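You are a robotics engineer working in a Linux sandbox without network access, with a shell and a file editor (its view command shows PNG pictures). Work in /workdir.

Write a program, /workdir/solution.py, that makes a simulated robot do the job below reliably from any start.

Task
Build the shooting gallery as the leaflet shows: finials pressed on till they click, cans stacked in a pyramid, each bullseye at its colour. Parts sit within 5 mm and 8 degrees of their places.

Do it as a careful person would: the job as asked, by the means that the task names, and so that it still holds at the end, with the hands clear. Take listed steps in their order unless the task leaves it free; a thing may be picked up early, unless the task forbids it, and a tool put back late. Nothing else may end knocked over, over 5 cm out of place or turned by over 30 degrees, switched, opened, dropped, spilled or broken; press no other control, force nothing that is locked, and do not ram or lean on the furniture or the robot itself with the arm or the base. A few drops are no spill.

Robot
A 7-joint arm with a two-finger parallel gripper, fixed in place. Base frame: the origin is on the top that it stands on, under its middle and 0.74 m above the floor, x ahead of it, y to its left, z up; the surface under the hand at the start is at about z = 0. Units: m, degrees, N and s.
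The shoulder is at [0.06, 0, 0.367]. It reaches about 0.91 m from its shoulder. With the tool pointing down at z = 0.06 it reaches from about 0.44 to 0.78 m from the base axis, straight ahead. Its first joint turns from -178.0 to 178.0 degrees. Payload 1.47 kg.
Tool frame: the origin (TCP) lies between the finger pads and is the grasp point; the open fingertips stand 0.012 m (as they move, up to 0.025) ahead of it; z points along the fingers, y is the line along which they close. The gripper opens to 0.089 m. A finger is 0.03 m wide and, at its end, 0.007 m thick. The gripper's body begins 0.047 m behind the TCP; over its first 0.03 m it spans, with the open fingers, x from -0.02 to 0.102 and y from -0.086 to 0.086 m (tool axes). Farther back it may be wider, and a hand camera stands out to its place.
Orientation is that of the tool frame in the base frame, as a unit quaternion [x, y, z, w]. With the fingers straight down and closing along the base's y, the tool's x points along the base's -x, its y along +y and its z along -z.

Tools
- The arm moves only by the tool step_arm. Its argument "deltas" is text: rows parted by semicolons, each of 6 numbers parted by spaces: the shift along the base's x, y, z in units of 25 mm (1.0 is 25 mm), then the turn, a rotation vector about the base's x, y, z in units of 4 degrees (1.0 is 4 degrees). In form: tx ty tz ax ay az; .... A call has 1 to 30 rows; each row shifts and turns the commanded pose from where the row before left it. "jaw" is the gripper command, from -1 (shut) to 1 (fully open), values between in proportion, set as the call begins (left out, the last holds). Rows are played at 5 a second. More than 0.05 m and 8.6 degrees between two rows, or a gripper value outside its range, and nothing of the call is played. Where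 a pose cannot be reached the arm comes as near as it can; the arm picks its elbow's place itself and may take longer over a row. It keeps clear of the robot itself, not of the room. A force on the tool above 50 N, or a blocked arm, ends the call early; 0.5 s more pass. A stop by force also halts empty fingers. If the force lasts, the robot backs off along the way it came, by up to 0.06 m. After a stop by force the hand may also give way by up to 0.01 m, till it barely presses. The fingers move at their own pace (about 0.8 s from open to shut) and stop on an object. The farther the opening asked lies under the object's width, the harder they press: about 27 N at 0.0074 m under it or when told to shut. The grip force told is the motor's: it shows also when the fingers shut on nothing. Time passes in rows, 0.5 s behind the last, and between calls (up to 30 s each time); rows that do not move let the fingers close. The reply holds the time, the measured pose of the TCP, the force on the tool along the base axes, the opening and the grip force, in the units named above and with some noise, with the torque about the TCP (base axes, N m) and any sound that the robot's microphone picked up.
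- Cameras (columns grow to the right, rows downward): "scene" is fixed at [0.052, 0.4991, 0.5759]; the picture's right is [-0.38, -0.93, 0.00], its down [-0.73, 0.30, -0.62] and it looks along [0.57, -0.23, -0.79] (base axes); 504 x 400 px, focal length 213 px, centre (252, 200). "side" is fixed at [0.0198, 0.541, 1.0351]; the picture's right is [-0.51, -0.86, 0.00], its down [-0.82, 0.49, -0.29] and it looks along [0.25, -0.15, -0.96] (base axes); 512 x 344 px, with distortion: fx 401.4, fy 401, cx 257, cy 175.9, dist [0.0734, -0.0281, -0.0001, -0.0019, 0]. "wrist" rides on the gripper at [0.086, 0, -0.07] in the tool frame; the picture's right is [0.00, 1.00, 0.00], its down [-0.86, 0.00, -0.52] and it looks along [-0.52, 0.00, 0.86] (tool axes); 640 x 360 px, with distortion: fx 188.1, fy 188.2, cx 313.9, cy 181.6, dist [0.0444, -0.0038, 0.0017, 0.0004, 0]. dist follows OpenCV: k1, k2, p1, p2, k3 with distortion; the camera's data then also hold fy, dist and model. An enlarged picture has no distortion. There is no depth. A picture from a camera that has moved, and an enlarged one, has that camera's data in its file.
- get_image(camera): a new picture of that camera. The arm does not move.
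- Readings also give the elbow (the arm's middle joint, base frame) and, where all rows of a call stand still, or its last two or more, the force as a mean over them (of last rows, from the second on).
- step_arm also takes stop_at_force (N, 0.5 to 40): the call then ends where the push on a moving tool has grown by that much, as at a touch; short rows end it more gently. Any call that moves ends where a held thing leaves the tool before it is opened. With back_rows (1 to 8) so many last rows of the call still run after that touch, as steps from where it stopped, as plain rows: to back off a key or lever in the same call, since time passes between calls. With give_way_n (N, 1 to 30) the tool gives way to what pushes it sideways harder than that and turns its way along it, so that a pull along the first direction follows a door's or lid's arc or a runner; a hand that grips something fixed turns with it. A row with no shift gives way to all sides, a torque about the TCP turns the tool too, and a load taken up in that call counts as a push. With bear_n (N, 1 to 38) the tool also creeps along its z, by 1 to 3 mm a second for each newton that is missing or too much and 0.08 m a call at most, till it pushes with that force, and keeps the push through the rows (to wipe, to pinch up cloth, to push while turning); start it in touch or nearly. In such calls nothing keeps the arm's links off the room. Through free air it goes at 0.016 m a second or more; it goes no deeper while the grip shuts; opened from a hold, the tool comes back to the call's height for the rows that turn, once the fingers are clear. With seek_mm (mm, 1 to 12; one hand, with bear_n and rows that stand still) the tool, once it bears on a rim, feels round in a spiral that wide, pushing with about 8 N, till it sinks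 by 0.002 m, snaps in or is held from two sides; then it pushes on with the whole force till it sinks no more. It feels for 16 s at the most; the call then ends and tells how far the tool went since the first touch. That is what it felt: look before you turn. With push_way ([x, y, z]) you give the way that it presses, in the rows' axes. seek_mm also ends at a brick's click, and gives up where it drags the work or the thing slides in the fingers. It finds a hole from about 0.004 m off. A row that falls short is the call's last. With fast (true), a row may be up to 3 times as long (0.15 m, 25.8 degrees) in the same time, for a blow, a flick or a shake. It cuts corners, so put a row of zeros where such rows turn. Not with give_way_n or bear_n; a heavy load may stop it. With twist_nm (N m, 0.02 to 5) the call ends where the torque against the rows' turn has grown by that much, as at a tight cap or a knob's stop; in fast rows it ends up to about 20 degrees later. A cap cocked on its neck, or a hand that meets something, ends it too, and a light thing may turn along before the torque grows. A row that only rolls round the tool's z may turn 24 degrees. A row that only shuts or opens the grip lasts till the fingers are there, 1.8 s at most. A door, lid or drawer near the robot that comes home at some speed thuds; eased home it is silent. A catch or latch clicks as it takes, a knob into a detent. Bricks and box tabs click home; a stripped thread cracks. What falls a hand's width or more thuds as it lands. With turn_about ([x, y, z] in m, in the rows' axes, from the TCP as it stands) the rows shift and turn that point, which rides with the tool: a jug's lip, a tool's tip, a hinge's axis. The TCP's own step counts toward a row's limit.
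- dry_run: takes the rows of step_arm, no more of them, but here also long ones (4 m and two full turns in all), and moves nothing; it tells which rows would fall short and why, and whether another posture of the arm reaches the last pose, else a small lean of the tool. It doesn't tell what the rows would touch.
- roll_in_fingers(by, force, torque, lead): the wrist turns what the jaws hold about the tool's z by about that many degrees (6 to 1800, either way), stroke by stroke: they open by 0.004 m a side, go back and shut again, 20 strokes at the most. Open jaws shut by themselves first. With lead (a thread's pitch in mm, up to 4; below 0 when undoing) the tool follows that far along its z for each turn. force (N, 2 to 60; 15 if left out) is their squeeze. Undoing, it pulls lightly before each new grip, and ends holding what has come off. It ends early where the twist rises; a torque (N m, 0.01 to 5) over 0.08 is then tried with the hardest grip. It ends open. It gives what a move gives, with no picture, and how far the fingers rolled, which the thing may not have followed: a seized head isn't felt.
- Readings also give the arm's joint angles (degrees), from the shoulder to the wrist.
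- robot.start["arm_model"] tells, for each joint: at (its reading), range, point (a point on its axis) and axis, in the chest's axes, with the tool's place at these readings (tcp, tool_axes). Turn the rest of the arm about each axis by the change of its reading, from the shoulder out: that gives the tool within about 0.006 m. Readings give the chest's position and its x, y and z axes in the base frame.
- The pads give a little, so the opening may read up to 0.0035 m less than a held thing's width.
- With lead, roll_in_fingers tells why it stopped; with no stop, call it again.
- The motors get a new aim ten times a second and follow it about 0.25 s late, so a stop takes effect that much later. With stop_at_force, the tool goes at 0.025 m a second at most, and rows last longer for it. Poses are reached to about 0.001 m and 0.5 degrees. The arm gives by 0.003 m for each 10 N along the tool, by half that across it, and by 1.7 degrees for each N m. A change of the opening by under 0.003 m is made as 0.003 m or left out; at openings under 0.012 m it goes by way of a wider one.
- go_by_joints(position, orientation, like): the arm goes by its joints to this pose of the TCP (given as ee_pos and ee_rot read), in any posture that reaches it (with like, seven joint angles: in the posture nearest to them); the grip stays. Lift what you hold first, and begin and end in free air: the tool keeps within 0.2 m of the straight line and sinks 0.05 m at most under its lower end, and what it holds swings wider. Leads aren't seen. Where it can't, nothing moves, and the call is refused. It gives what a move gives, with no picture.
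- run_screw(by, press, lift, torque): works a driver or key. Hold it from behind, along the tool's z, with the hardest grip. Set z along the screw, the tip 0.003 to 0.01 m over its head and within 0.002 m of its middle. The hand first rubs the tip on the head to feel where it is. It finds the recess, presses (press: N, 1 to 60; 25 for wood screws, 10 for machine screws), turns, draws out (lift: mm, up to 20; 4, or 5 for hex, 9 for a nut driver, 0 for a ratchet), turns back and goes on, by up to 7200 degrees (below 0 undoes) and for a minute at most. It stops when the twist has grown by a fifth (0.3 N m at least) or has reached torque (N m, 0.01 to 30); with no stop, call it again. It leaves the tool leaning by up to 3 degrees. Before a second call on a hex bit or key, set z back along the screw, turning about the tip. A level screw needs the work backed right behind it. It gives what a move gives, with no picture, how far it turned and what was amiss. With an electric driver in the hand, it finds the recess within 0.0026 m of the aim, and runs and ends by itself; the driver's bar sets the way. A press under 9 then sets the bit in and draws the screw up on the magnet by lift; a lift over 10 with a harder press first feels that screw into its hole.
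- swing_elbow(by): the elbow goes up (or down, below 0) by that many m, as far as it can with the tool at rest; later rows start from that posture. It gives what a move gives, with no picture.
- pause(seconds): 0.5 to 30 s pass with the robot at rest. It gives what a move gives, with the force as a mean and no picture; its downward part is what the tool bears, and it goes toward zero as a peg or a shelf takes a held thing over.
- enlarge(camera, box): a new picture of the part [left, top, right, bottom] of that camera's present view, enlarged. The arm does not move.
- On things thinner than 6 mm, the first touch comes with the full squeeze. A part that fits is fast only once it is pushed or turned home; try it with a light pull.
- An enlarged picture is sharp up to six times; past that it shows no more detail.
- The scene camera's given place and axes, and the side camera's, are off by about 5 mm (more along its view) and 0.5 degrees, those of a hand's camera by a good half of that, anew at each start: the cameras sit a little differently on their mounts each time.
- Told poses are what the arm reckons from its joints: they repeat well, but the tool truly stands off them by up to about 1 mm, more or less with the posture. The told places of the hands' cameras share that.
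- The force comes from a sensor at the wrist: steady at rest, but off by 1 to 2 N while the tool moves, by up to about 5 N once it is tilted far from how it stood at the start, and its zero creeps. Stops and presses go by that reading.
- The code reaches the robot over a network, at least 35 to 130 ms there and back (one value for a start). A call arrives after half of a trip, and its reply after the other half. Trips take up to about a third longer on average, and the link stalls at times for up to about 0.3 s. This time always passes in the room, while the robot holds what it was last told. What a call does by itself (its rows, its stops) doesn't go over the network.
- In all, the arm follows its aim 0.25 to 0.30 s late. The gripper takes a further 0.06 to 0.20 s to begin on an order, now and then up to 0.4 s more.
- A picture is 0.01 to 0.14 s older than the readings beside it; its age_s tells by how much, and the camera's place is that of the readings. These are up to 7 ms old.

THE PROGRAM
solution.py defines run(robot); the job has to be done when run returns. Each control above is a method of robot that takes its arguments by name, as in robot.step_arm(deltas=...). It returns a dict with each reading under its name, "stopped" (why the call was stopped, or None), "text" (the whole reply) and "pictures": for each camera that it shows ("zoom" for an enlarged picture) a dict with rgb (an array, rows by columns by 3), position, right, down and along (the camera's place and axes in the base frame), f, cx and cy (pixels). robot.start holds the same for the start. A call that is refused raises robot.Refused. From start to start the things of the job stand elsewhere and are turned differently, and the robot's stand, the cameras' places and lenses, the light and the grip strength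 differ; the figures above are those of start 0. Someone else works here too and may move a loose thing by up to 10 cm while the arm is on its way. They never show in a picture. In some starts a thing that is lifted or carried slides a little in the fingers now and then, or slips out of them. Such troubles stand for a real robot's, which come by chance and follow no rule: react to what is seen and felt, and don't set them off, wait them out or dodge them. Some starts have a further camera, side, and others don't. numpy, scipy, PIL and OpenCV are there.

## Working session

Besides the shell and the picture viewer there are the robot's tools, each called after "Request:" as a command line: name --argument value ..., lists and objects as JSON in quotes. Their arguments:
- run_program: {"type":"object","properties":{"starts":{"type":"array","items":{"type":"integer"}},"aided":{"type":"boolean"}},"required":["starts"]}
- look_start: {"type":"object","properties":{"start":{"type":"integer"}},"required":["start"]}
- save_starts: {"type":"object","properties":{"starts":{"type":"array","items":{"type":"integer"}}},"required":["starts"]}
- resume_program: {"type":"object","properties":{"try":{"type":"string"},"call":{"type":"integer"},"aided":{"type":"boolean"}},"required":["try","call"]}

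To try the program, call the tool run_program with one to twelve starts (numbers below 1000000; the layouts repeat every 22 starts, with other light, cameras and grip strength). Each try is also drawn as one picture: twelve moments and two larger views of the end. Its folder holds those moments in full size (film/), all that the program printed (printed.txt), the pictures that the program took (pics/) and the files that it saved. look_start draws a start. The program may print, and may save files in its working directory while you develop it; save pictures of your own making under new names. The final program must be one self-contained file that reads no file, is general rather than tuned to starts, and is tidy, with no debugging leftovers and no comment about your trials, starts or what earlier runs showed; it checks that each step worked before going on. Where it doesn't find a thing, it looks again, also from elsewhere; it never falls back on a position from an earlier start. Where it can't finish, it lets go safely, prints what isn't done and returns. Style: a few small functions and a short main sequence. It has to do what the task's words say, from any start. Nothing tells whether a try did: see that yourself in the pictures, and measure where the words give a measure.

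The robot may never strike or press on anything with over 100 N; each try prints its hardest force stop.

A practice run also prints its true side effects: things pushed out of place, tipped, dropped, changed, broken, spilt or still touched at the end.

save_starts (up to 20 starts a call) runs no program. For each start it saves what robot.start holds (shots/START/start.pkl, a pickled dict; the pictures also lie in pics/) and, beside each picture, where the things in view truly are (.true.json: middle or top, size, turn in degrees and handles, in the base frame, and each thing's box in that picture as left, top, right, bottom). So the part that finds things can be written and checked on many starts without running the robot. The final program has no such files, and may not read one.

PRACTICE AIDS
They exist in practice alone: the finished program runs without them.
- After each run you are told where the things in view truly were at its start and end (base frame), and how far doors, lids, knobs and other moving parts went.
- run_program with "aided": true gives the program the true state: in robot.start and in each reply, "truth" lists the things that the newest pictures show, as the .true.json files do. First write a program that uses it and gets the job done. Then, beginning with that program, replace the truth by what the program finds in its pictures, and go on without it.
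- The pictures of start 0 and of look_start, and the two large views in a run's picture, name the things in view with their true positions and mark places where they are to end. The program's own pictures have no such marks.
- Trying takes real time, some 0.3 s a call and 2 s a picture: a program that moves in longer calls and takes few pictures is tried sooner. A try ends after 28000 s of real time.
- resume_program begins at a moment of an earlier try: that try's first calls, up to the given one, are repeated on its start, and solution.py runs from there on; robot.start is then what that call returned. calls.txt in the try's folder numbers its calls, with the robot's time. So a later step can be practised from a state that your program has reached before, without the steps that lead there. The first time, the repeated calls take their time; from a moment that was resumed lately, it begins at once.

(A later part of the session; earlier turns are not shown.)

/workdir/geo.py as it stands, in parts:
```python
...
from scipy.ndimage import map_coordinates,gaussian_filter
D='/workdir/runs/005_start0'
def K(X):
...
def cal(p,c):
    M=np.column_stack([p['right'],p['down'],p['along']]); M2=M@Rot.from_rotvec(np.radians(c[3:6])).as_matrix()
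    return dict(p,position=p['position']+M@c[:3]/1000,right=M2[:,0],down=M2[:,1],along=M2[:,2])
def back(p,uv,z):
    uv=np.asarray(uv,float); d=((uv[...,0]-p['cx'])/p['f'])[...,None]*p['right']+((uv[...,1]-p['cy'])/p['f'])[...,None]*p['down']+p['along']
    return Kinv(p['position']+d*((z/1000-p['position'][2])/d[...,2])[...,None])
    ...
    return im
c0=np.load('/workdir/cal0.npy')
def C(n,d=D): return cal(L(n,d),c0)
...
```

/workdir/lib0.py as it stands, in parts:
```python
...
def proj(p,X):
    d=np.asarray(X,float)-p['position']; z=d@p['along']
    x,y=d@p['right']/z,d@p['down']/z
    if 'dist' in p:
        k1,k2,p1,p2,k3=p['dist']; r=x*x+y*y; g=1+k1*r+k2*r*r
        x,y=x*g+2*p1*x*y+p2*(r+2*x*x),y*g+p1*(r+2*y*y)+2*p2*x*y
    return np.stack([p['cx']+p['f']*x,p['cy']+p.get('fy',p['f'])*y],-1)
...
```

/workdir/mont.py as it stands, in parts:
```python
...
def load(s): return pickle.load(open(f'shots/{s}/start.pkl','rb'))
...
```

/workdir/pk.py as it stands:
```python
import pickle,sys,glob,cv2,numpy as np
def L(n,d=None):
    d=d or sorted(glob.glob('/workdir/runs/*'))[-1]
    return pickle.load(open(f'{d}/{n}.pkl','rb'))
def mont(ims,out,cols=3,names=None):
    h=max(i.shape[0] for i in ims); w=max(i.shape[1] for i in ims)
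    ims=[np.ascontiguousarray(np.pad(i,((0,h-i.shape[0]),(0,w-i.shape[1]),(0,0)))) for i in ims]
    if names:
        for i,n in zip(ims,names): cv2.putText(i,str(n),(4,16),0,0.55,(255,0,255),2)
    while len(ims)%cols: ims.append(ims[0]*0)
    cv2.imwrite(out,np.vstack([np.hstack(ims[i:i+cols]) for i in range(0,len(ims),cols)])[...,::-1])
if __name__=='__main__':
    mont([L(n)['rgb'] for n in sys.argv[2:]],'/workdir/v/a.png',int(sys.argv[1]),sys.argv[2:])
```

View /workdir/v/b.png

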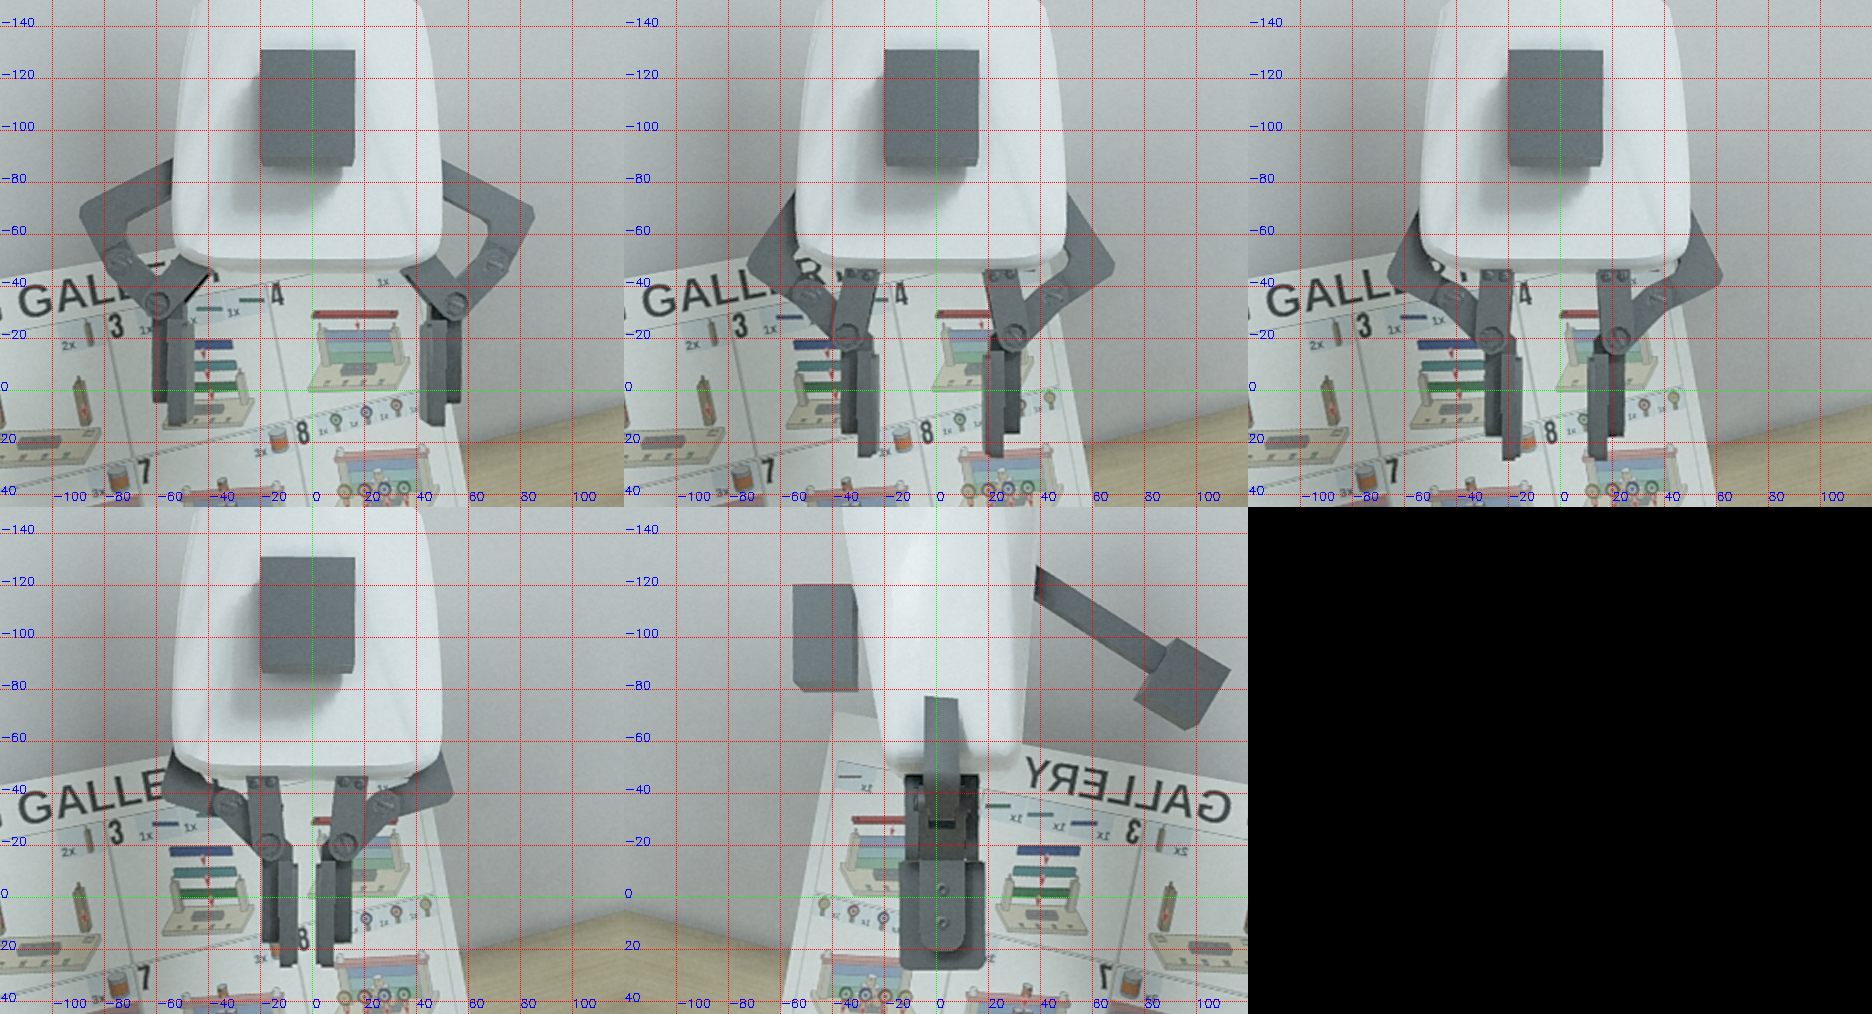

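View /workdir/v/a.png

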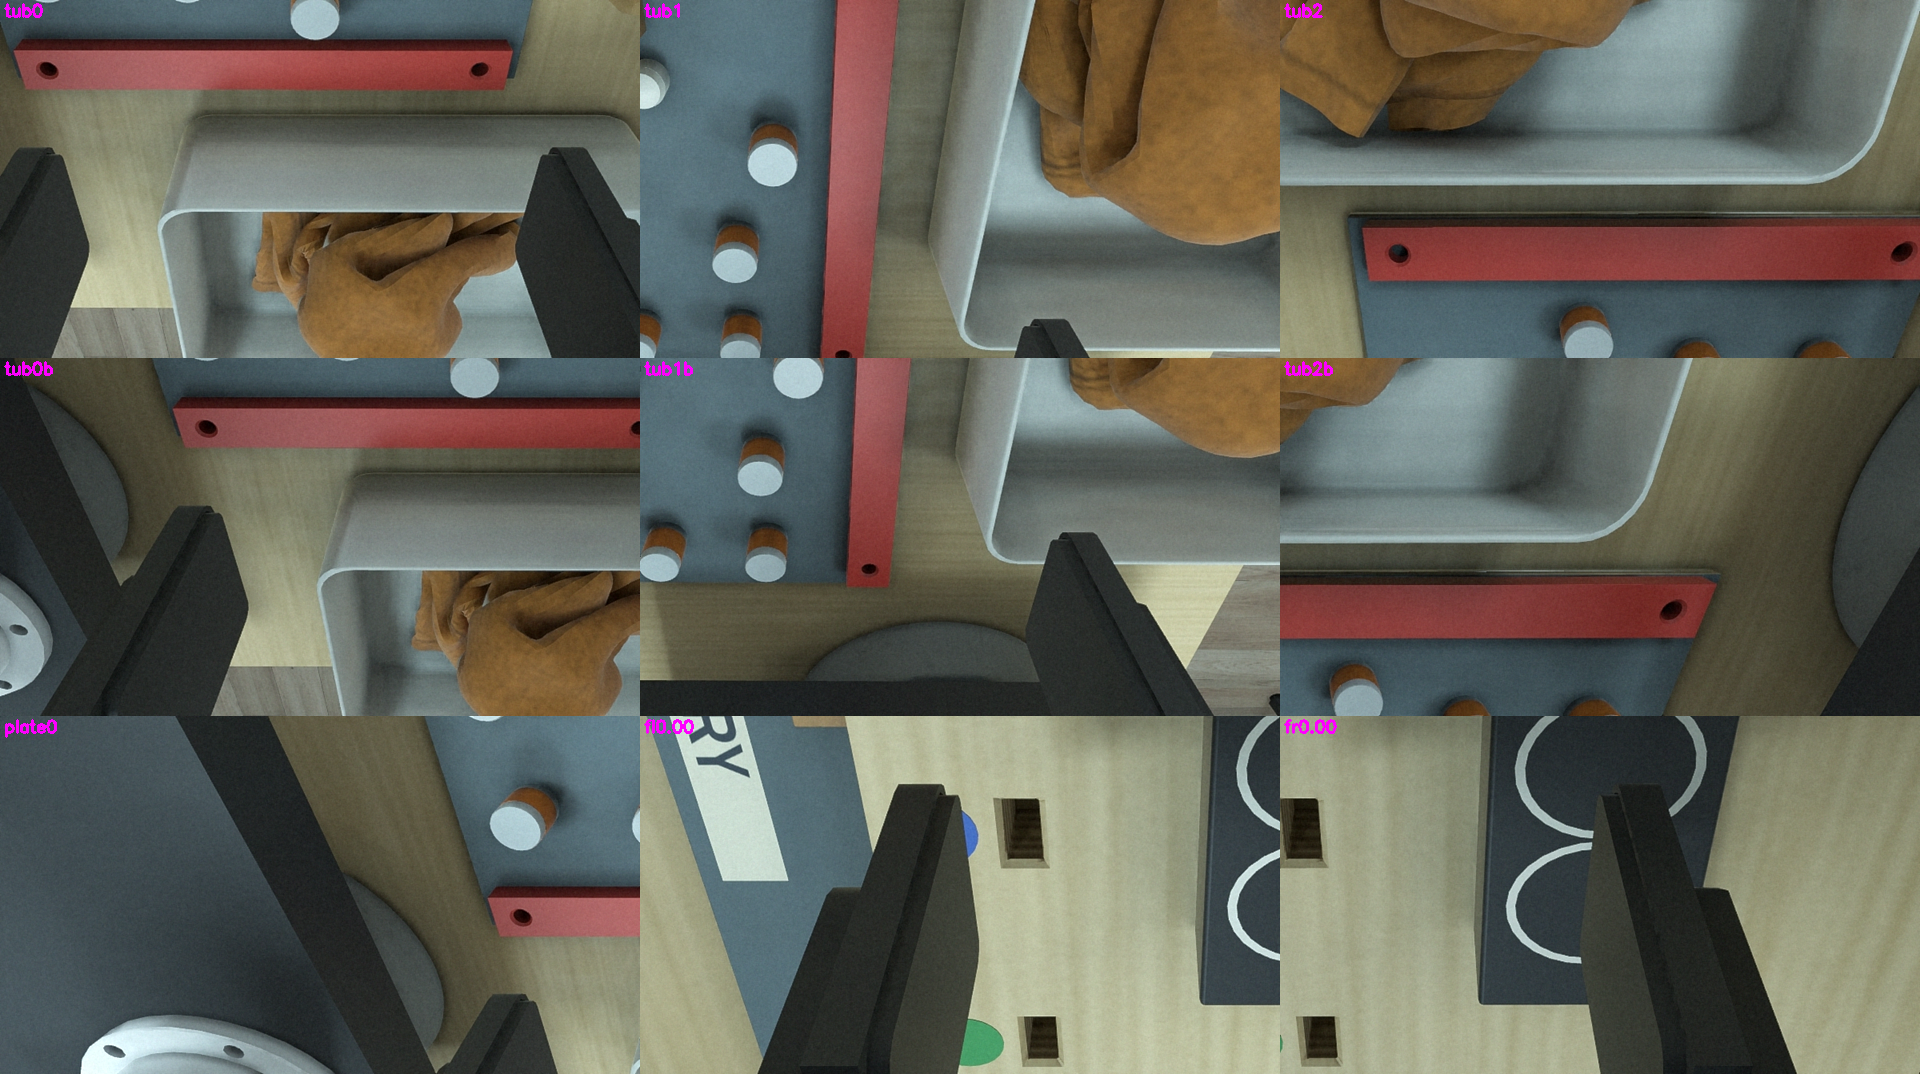

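```bash
cd /workdir; cat > t.py <<'E'
from geo import *
d='/workdir/runs/006_start0'
np.set_printoptions(precision=1,suppress=True)
for n,uv in [('tub0',(330,209)),('tub1',(1010-640,100)),('tub2',(300,184)),('tub1b',(1200-640,564-358)),('tub0b',(330,650-358))]:
    p=C(n,d); print(n,[back(p,uv,z+3.1)[:2]+[1,123] for z in (60,70,80,90,100)])
print('tub foot',back(C('tub0',d),(330,116),11)+[1,123,0])
for n,uv in [('tub1b',(300,682-358)),('tub1b',(300,716-358)),('plate0',(177,0)),('plate0',(270,0)),('plate0',(400,340)),('tub0b',(0,20)),('tub0b',(0,100))]:
    p=C(n,d); print(n,uv,[back(p,uv,z+3.1)[:2]+[1,123] for z in (60,70,75,80,100)])
E
python3 t.py
```

```text
tub0 [array([406.4,  64. ]), array([394.8,  63.4]), array([383.1,  62.8]), array([371.4,  62.2]), array([359.7,  61.5])]
tub1 [array([394. ,  97.9]), array([389.9, 101.9]), array([385.7, 105.9]), array([381.6, 109.9]), array([377.5, 113.9])]
tub2 [array([379.3,  67.4]), array([381.9,  68.8]), array([384.6,  70.3]), array([387.3,  71.7]), array([389.9,  73.1])]
tub1b [array([514.6, -51.7]), array([505.1, -41.1]), array([495.7, -30.5]), array([486.3, -19.9]), array([476.9,  -9.3])]
tub0b [array([485.2, -38. ]), array([470. , -34.1]), array([454.9, -30.2]), array([439.8, -26.4]), array([424.6, -22.5])]
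tub foot [381.1  65.3  11. ]
tub1b (300, 324) [array([ 382.5, -161.8]), array([ 378.9, -146.3]), array([ 377.1, -138.6]), array([ 375.3, -130.9]), array([ 368., -100.])]
tub1b (300, 358) [array([ 387. , -200.8]), array([ 383.2, -183.6]), array([ 381.3, -175.1]), array([ 379.4, -166.5]), array([ 371.7, -132.2])]
plate0 (177, 0) [array([ 207., -193.]), array([ 204.1, -182.3]), array([ 202.6, -177. ]), array([ 201.2, -171.7]), array([ 195.4, -150.3])]
plate0 (270, 0) [array([ 207. , -155.3]), array([ 204.1, -146.3]), array([ 202.6, -141.7]), array([ 201.2, -137.2]), array([ 195.4, -119.2])]
plate0 (400, 340) [array([ 408. , -171.7]), array([ 396.2, -162. ]), array([ 390.4, -157.1]), array([ 384.5, -152.2]), array([ 361. , -132.7])]
tub0b (0, 20) [array([ 278.6, -166.4]), array([ 272.5, -156.9]), array([ 269.5, -152.1]), array([ 266.5, -147.4]), array([ 254.4, -128.3])]
tub0b (0, 100) [array([ 326.1, -186.4]), array([ 317.9, -176. ]), array([ 313.8, -170.8]), array([ 309.8, -165.6]), array([ 293.5, -144.8])]
```

```bash
cd /workdir; cat > t.py <<'E'
from geo import *
np.set_printoptions(precision=2,suppress=True,linewidth=150)
for d,ns in [(D,['c270','c180','c90','p1_top','p2_top','b1_near','e1','e2']),('/workdir/runs/006_start0',['fl1.00','fl0.00','fl-0.85','tub0','tub1','tub2'])]:
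  for n in ns:
    p=L(n,d); P,R=p['ee']; M=np.column_stack([p['right'],p['down'],p['along']])
    print(n,R.T@(p['position']-P)*1000,Rot.from_matrix((R@np.column_stack([[0,1,0],[-.8564,0,-.5163],[-.5163,0,.8564]])).T@M).as_rotvec(degrees=True),p['opening'])
d='/workdir/runs/006_start0'
c=c0.copy()
ims=[]
for n in ['fl1.00','fr1.00','fl0.50','fl-0.25','fl-0.44','fl-0.85']:
    p=C(n,d); p['position']=p['position']-[0,0,.0031]; P,R=p['ee']; w=p['opening']*1000; sg=-1 if n[1]=='l' else 1
    s=9; u,v=np.meshgrid(np.arange(-25*s,25*s)/s,np.arange(-15*s,35*s)/s)
    X=P+(u[...,None]*R[:,0]+v[...,None]*R[:,2]+sg*w/2*R[:,1])/1000
    m=proj(p,X).astype(np.float32); im=cv2.remap(p['rgb'],m[...,0],m[...,1],cv2.INTER_CUBIC); im=(255*(im/255.)**0.6).astype(np.uint8)
    for g in range(-20,25,5): x=int((g+25)*s); im[::3,x]=(255,0,0); cv2.putText(im,str(g),(x,445),0,.4,(0,0,255))
    for g in range(-10,35,5): y=int((g+15)*s); im[y,::3]=(255,0,0); cv2.putText(im,str(g),(0,y),0,.4,(0,0,255))
    ims.append(im)
mont(ims[:4],'v/a.png',4)
E
python3 t.py
```

```text
c270 [ 86.71   0.55 -70.13] [-0.12  0.12 -0.02] 0.0888
c180 [ 87.1   -0.23 -70.36] [-0.01 -0.01 -0.05] 0.0888
c90 [ 86.03  -0.74 -70.24] [-0.1   0.   -0.01] 0.0888
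p1_top [ 86.97  -0.14 -70.  ] [ 0.    0.09 -0.07] 0.0888
p2_top [ 85.98  -0.53 -69.94] [-0.07 -0.04 -0.03] 0.0888
b1_near [ 87.08  -0.01 -69.84] [ 0.03 -0.02 -0.04] 0.0888
e1 [ 86.88  -0.1  -70.  ] [-0.05 -0.02 -0.02] 0.0888
e2 [ 86.47   0.92 -70.23] [-0.01  0.01  0.07] 0.0888
fl1.00 [ 86.8   -0.35 -70.37] [0.05 0.03 0.04] 0.0888
fl0.00 [ 86.9   -0.35 -70.27] [0.05 0.03 0.04] 0.0441
fl-0.85 [ 86.8   -0.35 -70.37] [0.04 0.03 0.03] 0.006
tub0 [ 86.8   -0.35 -70.2 ] [ 0.   -0.    0.03] 0.0888
tub1 [ 85.46  -0.6  -70.07] [-0.02 -0.07 -0.07] 0.0888
tub2 [ 85.6    0.4  -70.46] [-0.08  0.05 -0.02] 0.0888
```

View /workdir/v/a.png

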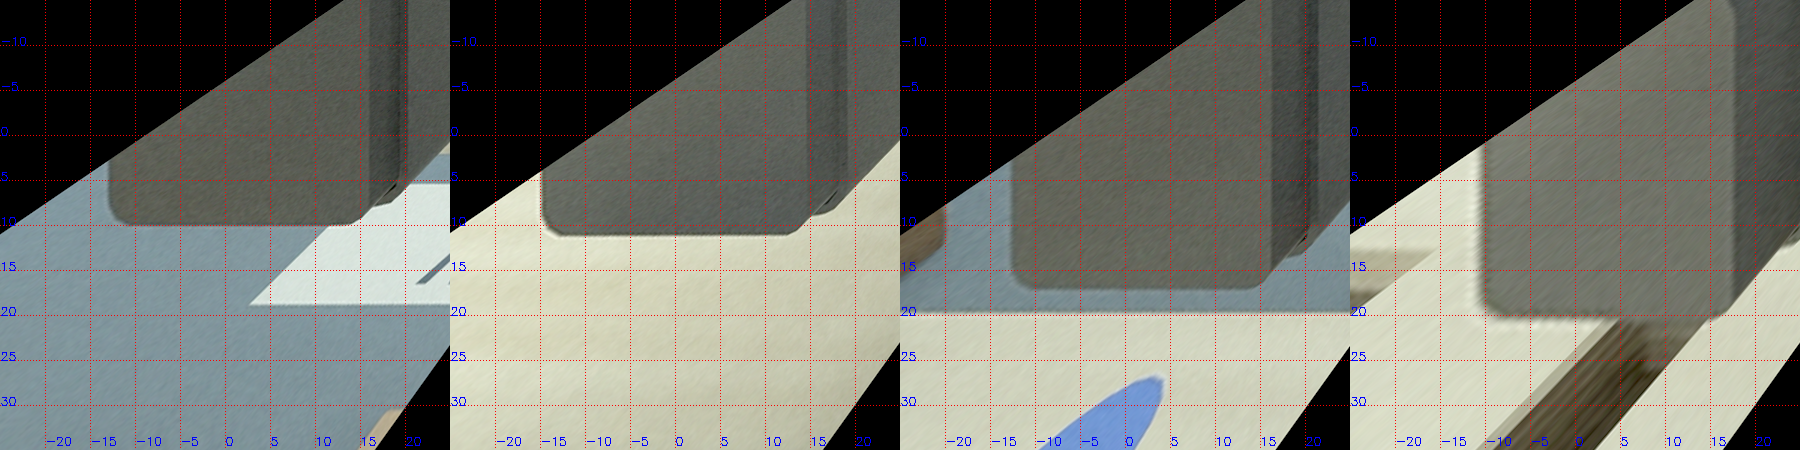

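```bash
mkdir -p /workdir/src; cd /workdir/src; cat > a_geometry.py <<'E'
"""Builds the shooting gallery of the leaflet.

Lengths are in mm and angles in degrees; poses are 4x4 matrices.
Kit frame:  origin on the mat under the middle of the base board, x to the right, y to the back.
Part frame: origin in the middle of the part's underside, z up.
Hand frame: origin between the shut fingertips, x toward the camera, y along the jaws, z toward the wrist.
"""
from dataclasses import dataclass
from functools import lru_cache
from itertools import product

import cv2
import numpy as np
from numpy.linalg import inv, norm
from scipy.ndimage import grey_dilation, map_coordinates, maximum_filter
from scipy.optimize import least_squares
from scipy.spatial.transform import Rotation


class Trouble(Exception):
    """A step did not work."""


# ---------------------------------------------------------------- poses and solids

def at(x=0.0, y=0.0, z=0.0):
    pose = np.eye(4)
    pose[:3, 3] = x, y, z
    return pose


def motion(six):
    """The pose for a shift and a rotation vector."""
    pose = at(*six[:3])
    pose[:3, :3] = Rotation.from_rotvec(np.array(six[3:], float), degrees=True).as_matrix()
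    return pose


def turn(x=0.0, y=0.0, z=0.0):
    return motion([0, 0, 0, x, y, z])


def difference(start, end):
    """The shift and the rotation vector from one pose to another, along the outer axes."""
    rotation = Rotation.from_matrix(end[:3, :3] @ start[:3, :3].T)
    return np.r_[end[:3, 3] - start[:3, 3], rotation.as_rotvec(degrees=True)]


def moved(pose, six):
    """The pose shifted, and turned about its own origin, along the outer axes."""
    return at(*pose[:3, 3]) @ motion(six) @ at(*-pose[:3, 3]) @ pose


def apply(pose, points):
    return np.asarray(points, float) @ pose[:3, :3].T + pose[:3, 3]


def heading(vector):
    return np.degrees(np.arctan2(vector[1], vector[0]))


def tilt(pose):
    return np.degrees(np.arccos(np.clip(pose[2, 2], -1, 1)))


def wrap(angle):
    return (angle + 180) % 360 - 180


def corners(xs, ys, zs):
    return np.array(list(product(xs, ys, zs)), float)


def ring(radius, z, x=0.0, y=0.0):
    angles = np.linspace(0, 2 * np.pi, 64, endpoint=False)
    return np.c_[x + radius * np.cos(angles), y + radius * np.sin(angles), np.full(64, float(z))]


@dataclass(eq=False)
class Solid:
    """A box, or a cylinder along its z."""
    pose: np.ndarray
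    half: np.ndarray
    round: bool = False

    def put(self, pose):
        return Solid(pose @ self.pose, self.half, self.round)

    def distance(self, points):
        local = np.abs((points - self.pose[:3, 3]) @ self.pose[:3, :3])
        if self.round:
            out = np.stack([np.hypot(local[..., 0], local[..., 1]), local[..., 2]], -1) - self.half[1:]
        else:
            out = local - self.half
        return norm(np.maximum(out, 0), axis=-1) + np.minimum(out.max(-1), 0)

    def hides(self, eye, points):
        back = inv(self.pose)
        origin = apply(back, eye)
        rays = apply(back, points) - origin + 1e-9
        ends = np.stack([(-self.half - origin) / rays, (self.half - origin) / rays])
        enter, leave = ends.min(0).max(-1), ends.max(0).min(-1)
        return (enter < leave) & (enter < 1) & (leave > 0)

    def skin(self, spacing):
        """Points on the surface."""
        grid = corners(*(np.linspace(-1, 1, int(np.ceil(2 * h / spacing)) + 1) for h in self.half))
        grid = grid[np.abs(grid).max(1) == 1]
        if self.round:
            grid[:, :2] *= np.abs(grid[:, :2]).max(1)[:, None] / (norm(grid[:, :2], axis=1)[:, None] + 1e-9)
        return apply(self.pose, grid * self.half)


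def box(xs, ys, zs):
    limits = np.array([xs, ys, zs], float)
    return Solid(at(*limits.mean(1)), np.abs(limits[:, 1] - limits[:, 0]) / 2)


def cylinder(radius, zs, x=0.0, y=0.0):
    return Solid(at(x, y, np.mean(zs)), np.array([radius, radius, (zs[1] - zs[0]) / 2]), True)


def span(half, middle=0.0):
    return middle - half, middle + half


E
cat > c_vision.py <<'E'
# ---------------------------------------------------------------- pictures

TONES = np.array([[1 / 3, 1, 0.5], [1 / 3, -1, 0.5], [1 / 3, 0, -1]], np.float32)


def tones(rgb):
    """Brightness, and redness and yellowness as shares of it."""
    values = np.asarray(rgb, np.float32) @ TONES
    values[..., 1:] /= values[..., :1] + 10
    return values


def told_camera(picture):
    pose = at(*1000 * np.asarray(picture["position"]))
    axes = np.column_stack([picture["right"], picture["down"], picture["along"]])
    pose[:3, :3] = Rotation.from_matrix(axes).as_matrix()
    return pose


class View:
    """A picture, the pose of its camera, and the solids that may block the sight."""

    def __init__(self, picture, camera, hand=None, blockers=()):
        self.picture, self.camera, self.hand, self.blockers = picture, camera, hand, list(blockers)
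        self.size = np.array(picture["rgb"].shape[1::-1])
        self.tones = tones(cv2.GaussianBlur(picture["rgb"].astype(np.float32), (0, 0), 1.0))

    def project(self, points, camera=None):
        lens = self.picture
        local = apply(inv(self.camera if camera is None else camera), points)
        x, y = np.moveaxis(np.clip(local[..., :2] / np.maximum(local[..., 2:], 1), -3, 3), -1, 0)
        k1, k2, p1, p2, _ = lens.get("dist", np.zeros(5))
        r = x * x + y * y
        gain = 1 + k1 * r + k2 * r * r
        x, y = x * gain + 2 * p1 * x * y + p2 * (r + 2 * x * x), y * gain + 2 * p2 * x * y + p1 * (r + 2 * y * y)
        return np.stack([lens["cx"] + lens["f"] * x - 0.5, lens["cy"] + lens.get("fy", lens["f"]) * y - 0.5], -1)

    def scale(self, points):
        """Pixels per mm at these points."""
        return self.picture["f"] / np.maximum(apply(inv(self.camera), points)[..., 2], 1)

    def sees(self, points):
        pixels = self.project(points)
        seen = ((pixels > 3) & (pixels < self.size - 4)).all(-1)
        for solid in self.blockers:
            seen &= ~solid.hides(self.camera[:3, 3], points)
        return seen

    def sample(self, pixels):
        where = [pixels[..., 1], pixels[..., 0]]
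        return np.stack([map_coordinates(self.tones[..., i], where, order=1, mode="nearest") for i in range(3)], -1)


def level_grid(xs, ys, z, step):
    x, y = np.meshgrid(np.arange(*xs, step), np.arange(*ys, step))
    return np.stack([x, y, np.full(x.shape, z)], -1).astype(float)


# ---------------------------------------------------------------- fitting outlines to pictures

@dataclass
class Shape:
    """The hull of some points, and the kind of edge it shows: bright, dark, colour or any."""
    points: np.ndarray
    edge: str
    only: object = None


@dataclass
class Marks:
    """Points of an outline, their outward directions in a view, and the edge strength along those."""
    view: View
    points: np.ndarray
    pixels: np.ndarray
    normals: np.ndarray
    strength: np.ndarray
    scale: float


def outline(view, shape, pose):
    """Visible points on the shape's outline, and the outward direction at each in the picture."""
    pixels = view.project(apply(pose, shape.points))
    hull = cv2.convexHull(pixels.astype(np.float32), returnPoints=False)[:, 0]
    hull = np.r_[hull, hull[0]]
    sides = np.diff(pixels[hull], axis=0)
    way = np.r_[0, np.cumsum(norm(sides, axis=1))]
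    stations = np.arange(2, way[-1], np.clip(way[-1] / 120, 5, 12))
    side = np.searchsorted(way, stations) - 1
    first, last = shape.points[hull[side]], shape.points[hull[side + 1]]
    share = (stations - way[side]) / np.diff(way)[side]
    near, far = view.scale(apply(pose, first)), view.scale(apply(pose, last))
    points = first + (last - first) * (share * far / (share * far + (1 - share) * near))[:, None]
    normals = sides[side][:, ::-1] * [1, -1] / np.diff(way)[side][:, None]
    keep = view.sees(apply(pose, points))
    if shape.only is not None:
        keep &= shape.only(points)
    return points[keep], normals[keep]


def edge_strength(view, pixels, normals, reach, edge):
    steps = np.arange(-reach - 1, reach + 2)[None, :, None]
    across = pixels[:, None] + steps * normals[:, None]
    along = 2 * normals[:, None, ::-1] * [1, -1]
    values = sum(view.sample(across + k * along) for k in (-1, 0, 1)) / 3
    change = values[:, :-2] - values[:, 2:]
    light = change[..., 0] / (cv2.blur(values[..., 0], (9, 1))[:, 1:-1] + 10)
    colour = norm(change[..., 1:], axis=-1)
    return {"bright": light.clip(0), "dark": (-light).clip(0), "colour": colour,
            "any": np.hypot(light, colour)}[edge]


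def gather(views, shapes, pose, reach):
    marks = []
    for view, shape in product(views, shapes):
        points, normals = outline(view, shape, pose)
        if len(points):
            placed = apply(pose, points)
            pixels, scale = view.project(placed), float(np.median(view.scale(placed)))
            strength = edge_strength(view, pixels, normals, int(np.clip(reach * scale, 3, 200)), shape.edge)
            marks.append(Marks(view, points, pixels, normals, strength, scale))
    return marks


def sensitivity(mark, pose, frame):
    """How far each mark moves outward, in pixels, for each of the six motions of the frame."""
    local = inv(frame) @ pose
    shifted = [mark.view.project(apply(frame @ motion(step) @ local, mark.points)) for step in np.eye(6) * 0.05]
    return ((np.array(shifted) - mark.pixels) * mark.normals).sum(-1).T / 0.05


def nearest_edges(mark):
    """The strongest edge at each mark, in pixels outward, and whether it is distinct."""
    rows, reach = np.arange(len(mark.points)), mark.strength.shape[1] // 2
    best = mark.strength[:, 1:-1].argmax(1) + 1
    before, peak, after = (mark.strength[rows, best + k] for k in (-1, 0, 1))
    fine = np.clip((after - before) / (2 * np.maximum(2 * peak - before - after, 1e-6)), -1, 1)
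    return best - reach + fine, (peak > 0.035) & (peak >= before) & (peak >= after)


def search_step(marks, slopes, offset, spread, blur, random):
    """The best of many random motions, judged on edges that are blurred by so many mm."""
    count = sum(len(m.points) for m in marks)
    weight = sum((s / m.scale).T @ (s / m.scale) for m, s in zip(marks, slopes)) / count
    root = np.linalg.cholesky(inv(weight / (1.6 * blur) ** 2 + np.diag(spread ** -2)))
    tries = np.r_[np.zeros((1, 6)), random.uniform(-2, 2, (1500, 6)) @ root.T]
    score = -0.008 * (((offset + tries) / spread) ** 2).sum(1)
    for mark, slope in zip(marks, slopes):
        width, reach = max(blur * mark.scale, 1.5), mark.strength.shape[1] // 2
        bump = -0.5 * (np.arange(-int(1.5 * width), int(1.5 * width) + 1)[None] / width) ** 2
        merit = grey_dilation(mark.strength / (mark.strength + 0.08), structure=bump, mode="constant")
        index = np.clip(np.rint(tries @ slope.T).astype(int) + reach, 0, 2 * reach)
        score += merit[np.arange(len(slope)), index].sum(1) / count
    return tries[score.argmax()]


def polish_step(marks, slopes, offset, spread):
    """A robust least-squares motion, and the share of marks that lie on an edge."""
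    found = [nearest_edges(mark) for mark in marks]
    units = [np.hypot(0.12 * mark.scale, 0.5) for mark in marks]
    slope = np.concatenate([s / unit for s, unit in zip(slopes, units)])
    gap = np.concatenate([shift / unit for (shift, _), unit in zip(found, units)])
    distinct = np.concatenate([flag for _, flag in found])
    step = np.zeros(6)
    for _ in range(6):
        weight = 0.2 * distinct / (1 + ((gap - slope @ step) / 2) ** 2) ** 2
        step = np.linalg.solve((slope.T * weight) @ slope + np.diag(spread ** -2),
                               (slope.T * weight) @ gap - offset / spread ** 2)
    return step, np.mean(distinct & (np.abs(gap - slope @ step) < 2.5))


def fit(views, shapes, pose, spread, frame=None):
    """Moves the shapes from a guessed pose onto the edges in the views.

    spread tells how far off the guess may be, along and about the axes of the frame.
    Returns the pose and the share of the visible outline that was found.
    """
    spread, offset = np.maximum(np.array(spread, float), 1e-3), np.zeros(6)
    frame = pose if frame is None else frame
    local, random, quality = inv(frame) @ pose, np.random.default_rng(0), 0.0
    widest = max(spread[:3].max() / 1.6, 1.0)
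    for blur in [*np.geomspace(widest, 0.3, 5), 0, 0, 0]:
        marks = gather(views, shapes, frame @ local, max(6 * blur, 0.8))
        if sum(len(m.points) for m in marks) < 12:
            return pose, 0.0
        slopes = [sensitivity(mark, frame @ local, frame) for mark in marks]
        if blur:
            step = search_step(marks, slopes, offset, spread, blur, random)
        else:
            step, quality = polish_step(marks, slopes, offset, spread)
        frame, offset = frame @ motion(step), offset + step
    return frame @ local, quality


E
cd /workdir; cat > t.py <<'E'
exec(open('src/a_geometry.py').read()); exec(open('src/c_vision.py').read())
from pk import L,mont
import time
np.set_printoptions(precision=2,suppress=True,linewidth=150)
D='/workdir/runs/005_start0'
c0=np.load('cal0.npy')
KIT=at(287,395+1,11+3.1)@turn(z=-90)
def V(n,d=D):
    p=L(n,d); return View(p,inv(KIT)@told_camera(p)@motion(c0))
def draw(v,shapes,pose):
    im=v.picture['rgb'].copy()
    for m in gather([v],shapes,pose,0.8):
        s,ok=nearest_edges(m)
        for u,a,o in zip(m.pixels,s,ok): cv2.circle(im,tuple(np.rint(u).astype(int).tolist()),1,(0,255,0) if o and abs(a)<2.5*np.hypot(.12*m.scale,.5) else (255,0,255),-1)
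    return im
board=[Shape(ring(8,18,x,-68),'colour') for x in (-90,-30,30,90)]+[Shape(ring(r,36,x,-2),e) for x in (-29,0,29) for r,e in((12.5,'dark'),(14.5,'bright'))]+[Shape(corners(span(145),span(80),[18]),'any')]
can=[Shape(ring(12.5,28),'bright'),Shape(np.r_[ring(12.5,0),ring(12.5,28)],'any'),Shape(ring(12.5,23),'colour',lambda p:p[:,0]<0),Shape(ring(12.5,5),'colour',lambda p:p[:,0]<0)]
fin=[Shape(ring(8,19),'bright'),Shape(np.r_[ring(10,0),ring(10,12),ring(8,19)],'any')]
post=[Shape(corners(span(12),span(14),[0,125]),'any'),Shape(corners(span(12),span(14),[125]),'any'),Shape(np.r_[ring(4.2,125,4),ring(4.2,145,4),ring(2.2,149,4)],'any')]
beam=[Shape(corners(span(140),span(14),[0,12]),'colour')]+[Shape(ring(6.5,12,x),'dark') for x in(-124,124)]
slat=[Shape(np.r_[corners(span(114.5),span(3),[2,34]),corners(span(112.5),span(3),[0,36])],'colour')]
eye=[Shape(apply(at(z=43)@turn(x=90),np.r_[ring(20,-3),ring(20,3)]),'colour')]
ims=[]
for n,sh,P,sp in [('c270_all',board,at(3,-2,2)@turn(z=1),[3,3,3,.5,.5,1]),('c90_dr',board,at(3,-2,2)@turn(z=1),[3,3,3,.5,.5,1]),('b1_can',can,at(288,58),[3,3,0,0,0,0]),('b1_fin',fin,at(225,93),[3,3,0,0,0,0]),('p1_fin',fin,at(225,93),[3,3,0,0,0,0]),('p2_top',post,at(212,134),[3,3,0,0,0,2]),('b1_near',beam,at(332,28)@turn(z=90),[3,3,0,0,0,1]),('p2_slat',slat,at(3,121),[3,3,0,0,0,1]),('e1',eye,at(-200,33),[3,3,0,0,0,3])]:
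    v=V(n); t=time.time(); P2,q=fit([v],sh,P,sp); print(n,difference(np.eye(4),P2),round(q,2),round(time.time()-t,2)); ims.append(draw(v,sh,P2))
mont(ims,'v/a.png',3)
E
python3 t.py
```

```text
c270_all [-0.43 -0.08 -0.07 -0.31  0.16  0.06] 0.99 0.13
c90_dr [ 0.28 -0.37 -0.32  0.09  0.    0.08] 0.97 0.24
b1_can [290.7   54.79  -0.     0.    -0.     0.  ] 0.65 0.1
b1_fin [227.17  90.68   0.    -0.    -0.     0.  ] 0.5 0.06
p1_fin [227.61  90.36  -0.    -0.     0.    -0.  ] 0.47 0.05
p2_top [210.2  135.2   -0.    -0.     0.     0.58] 0.84 0.09
b1_near [334.    26.32   0.     0.    -0.    90.23] 0.64 0.07
p2_slat [ -0.23 121.92  -0.    -0.    -0.     0.15] 0.9 0.04
e1 [-202.08   36.28   -0.     -0.     -0.     -0.42] 0.91 0.02
```

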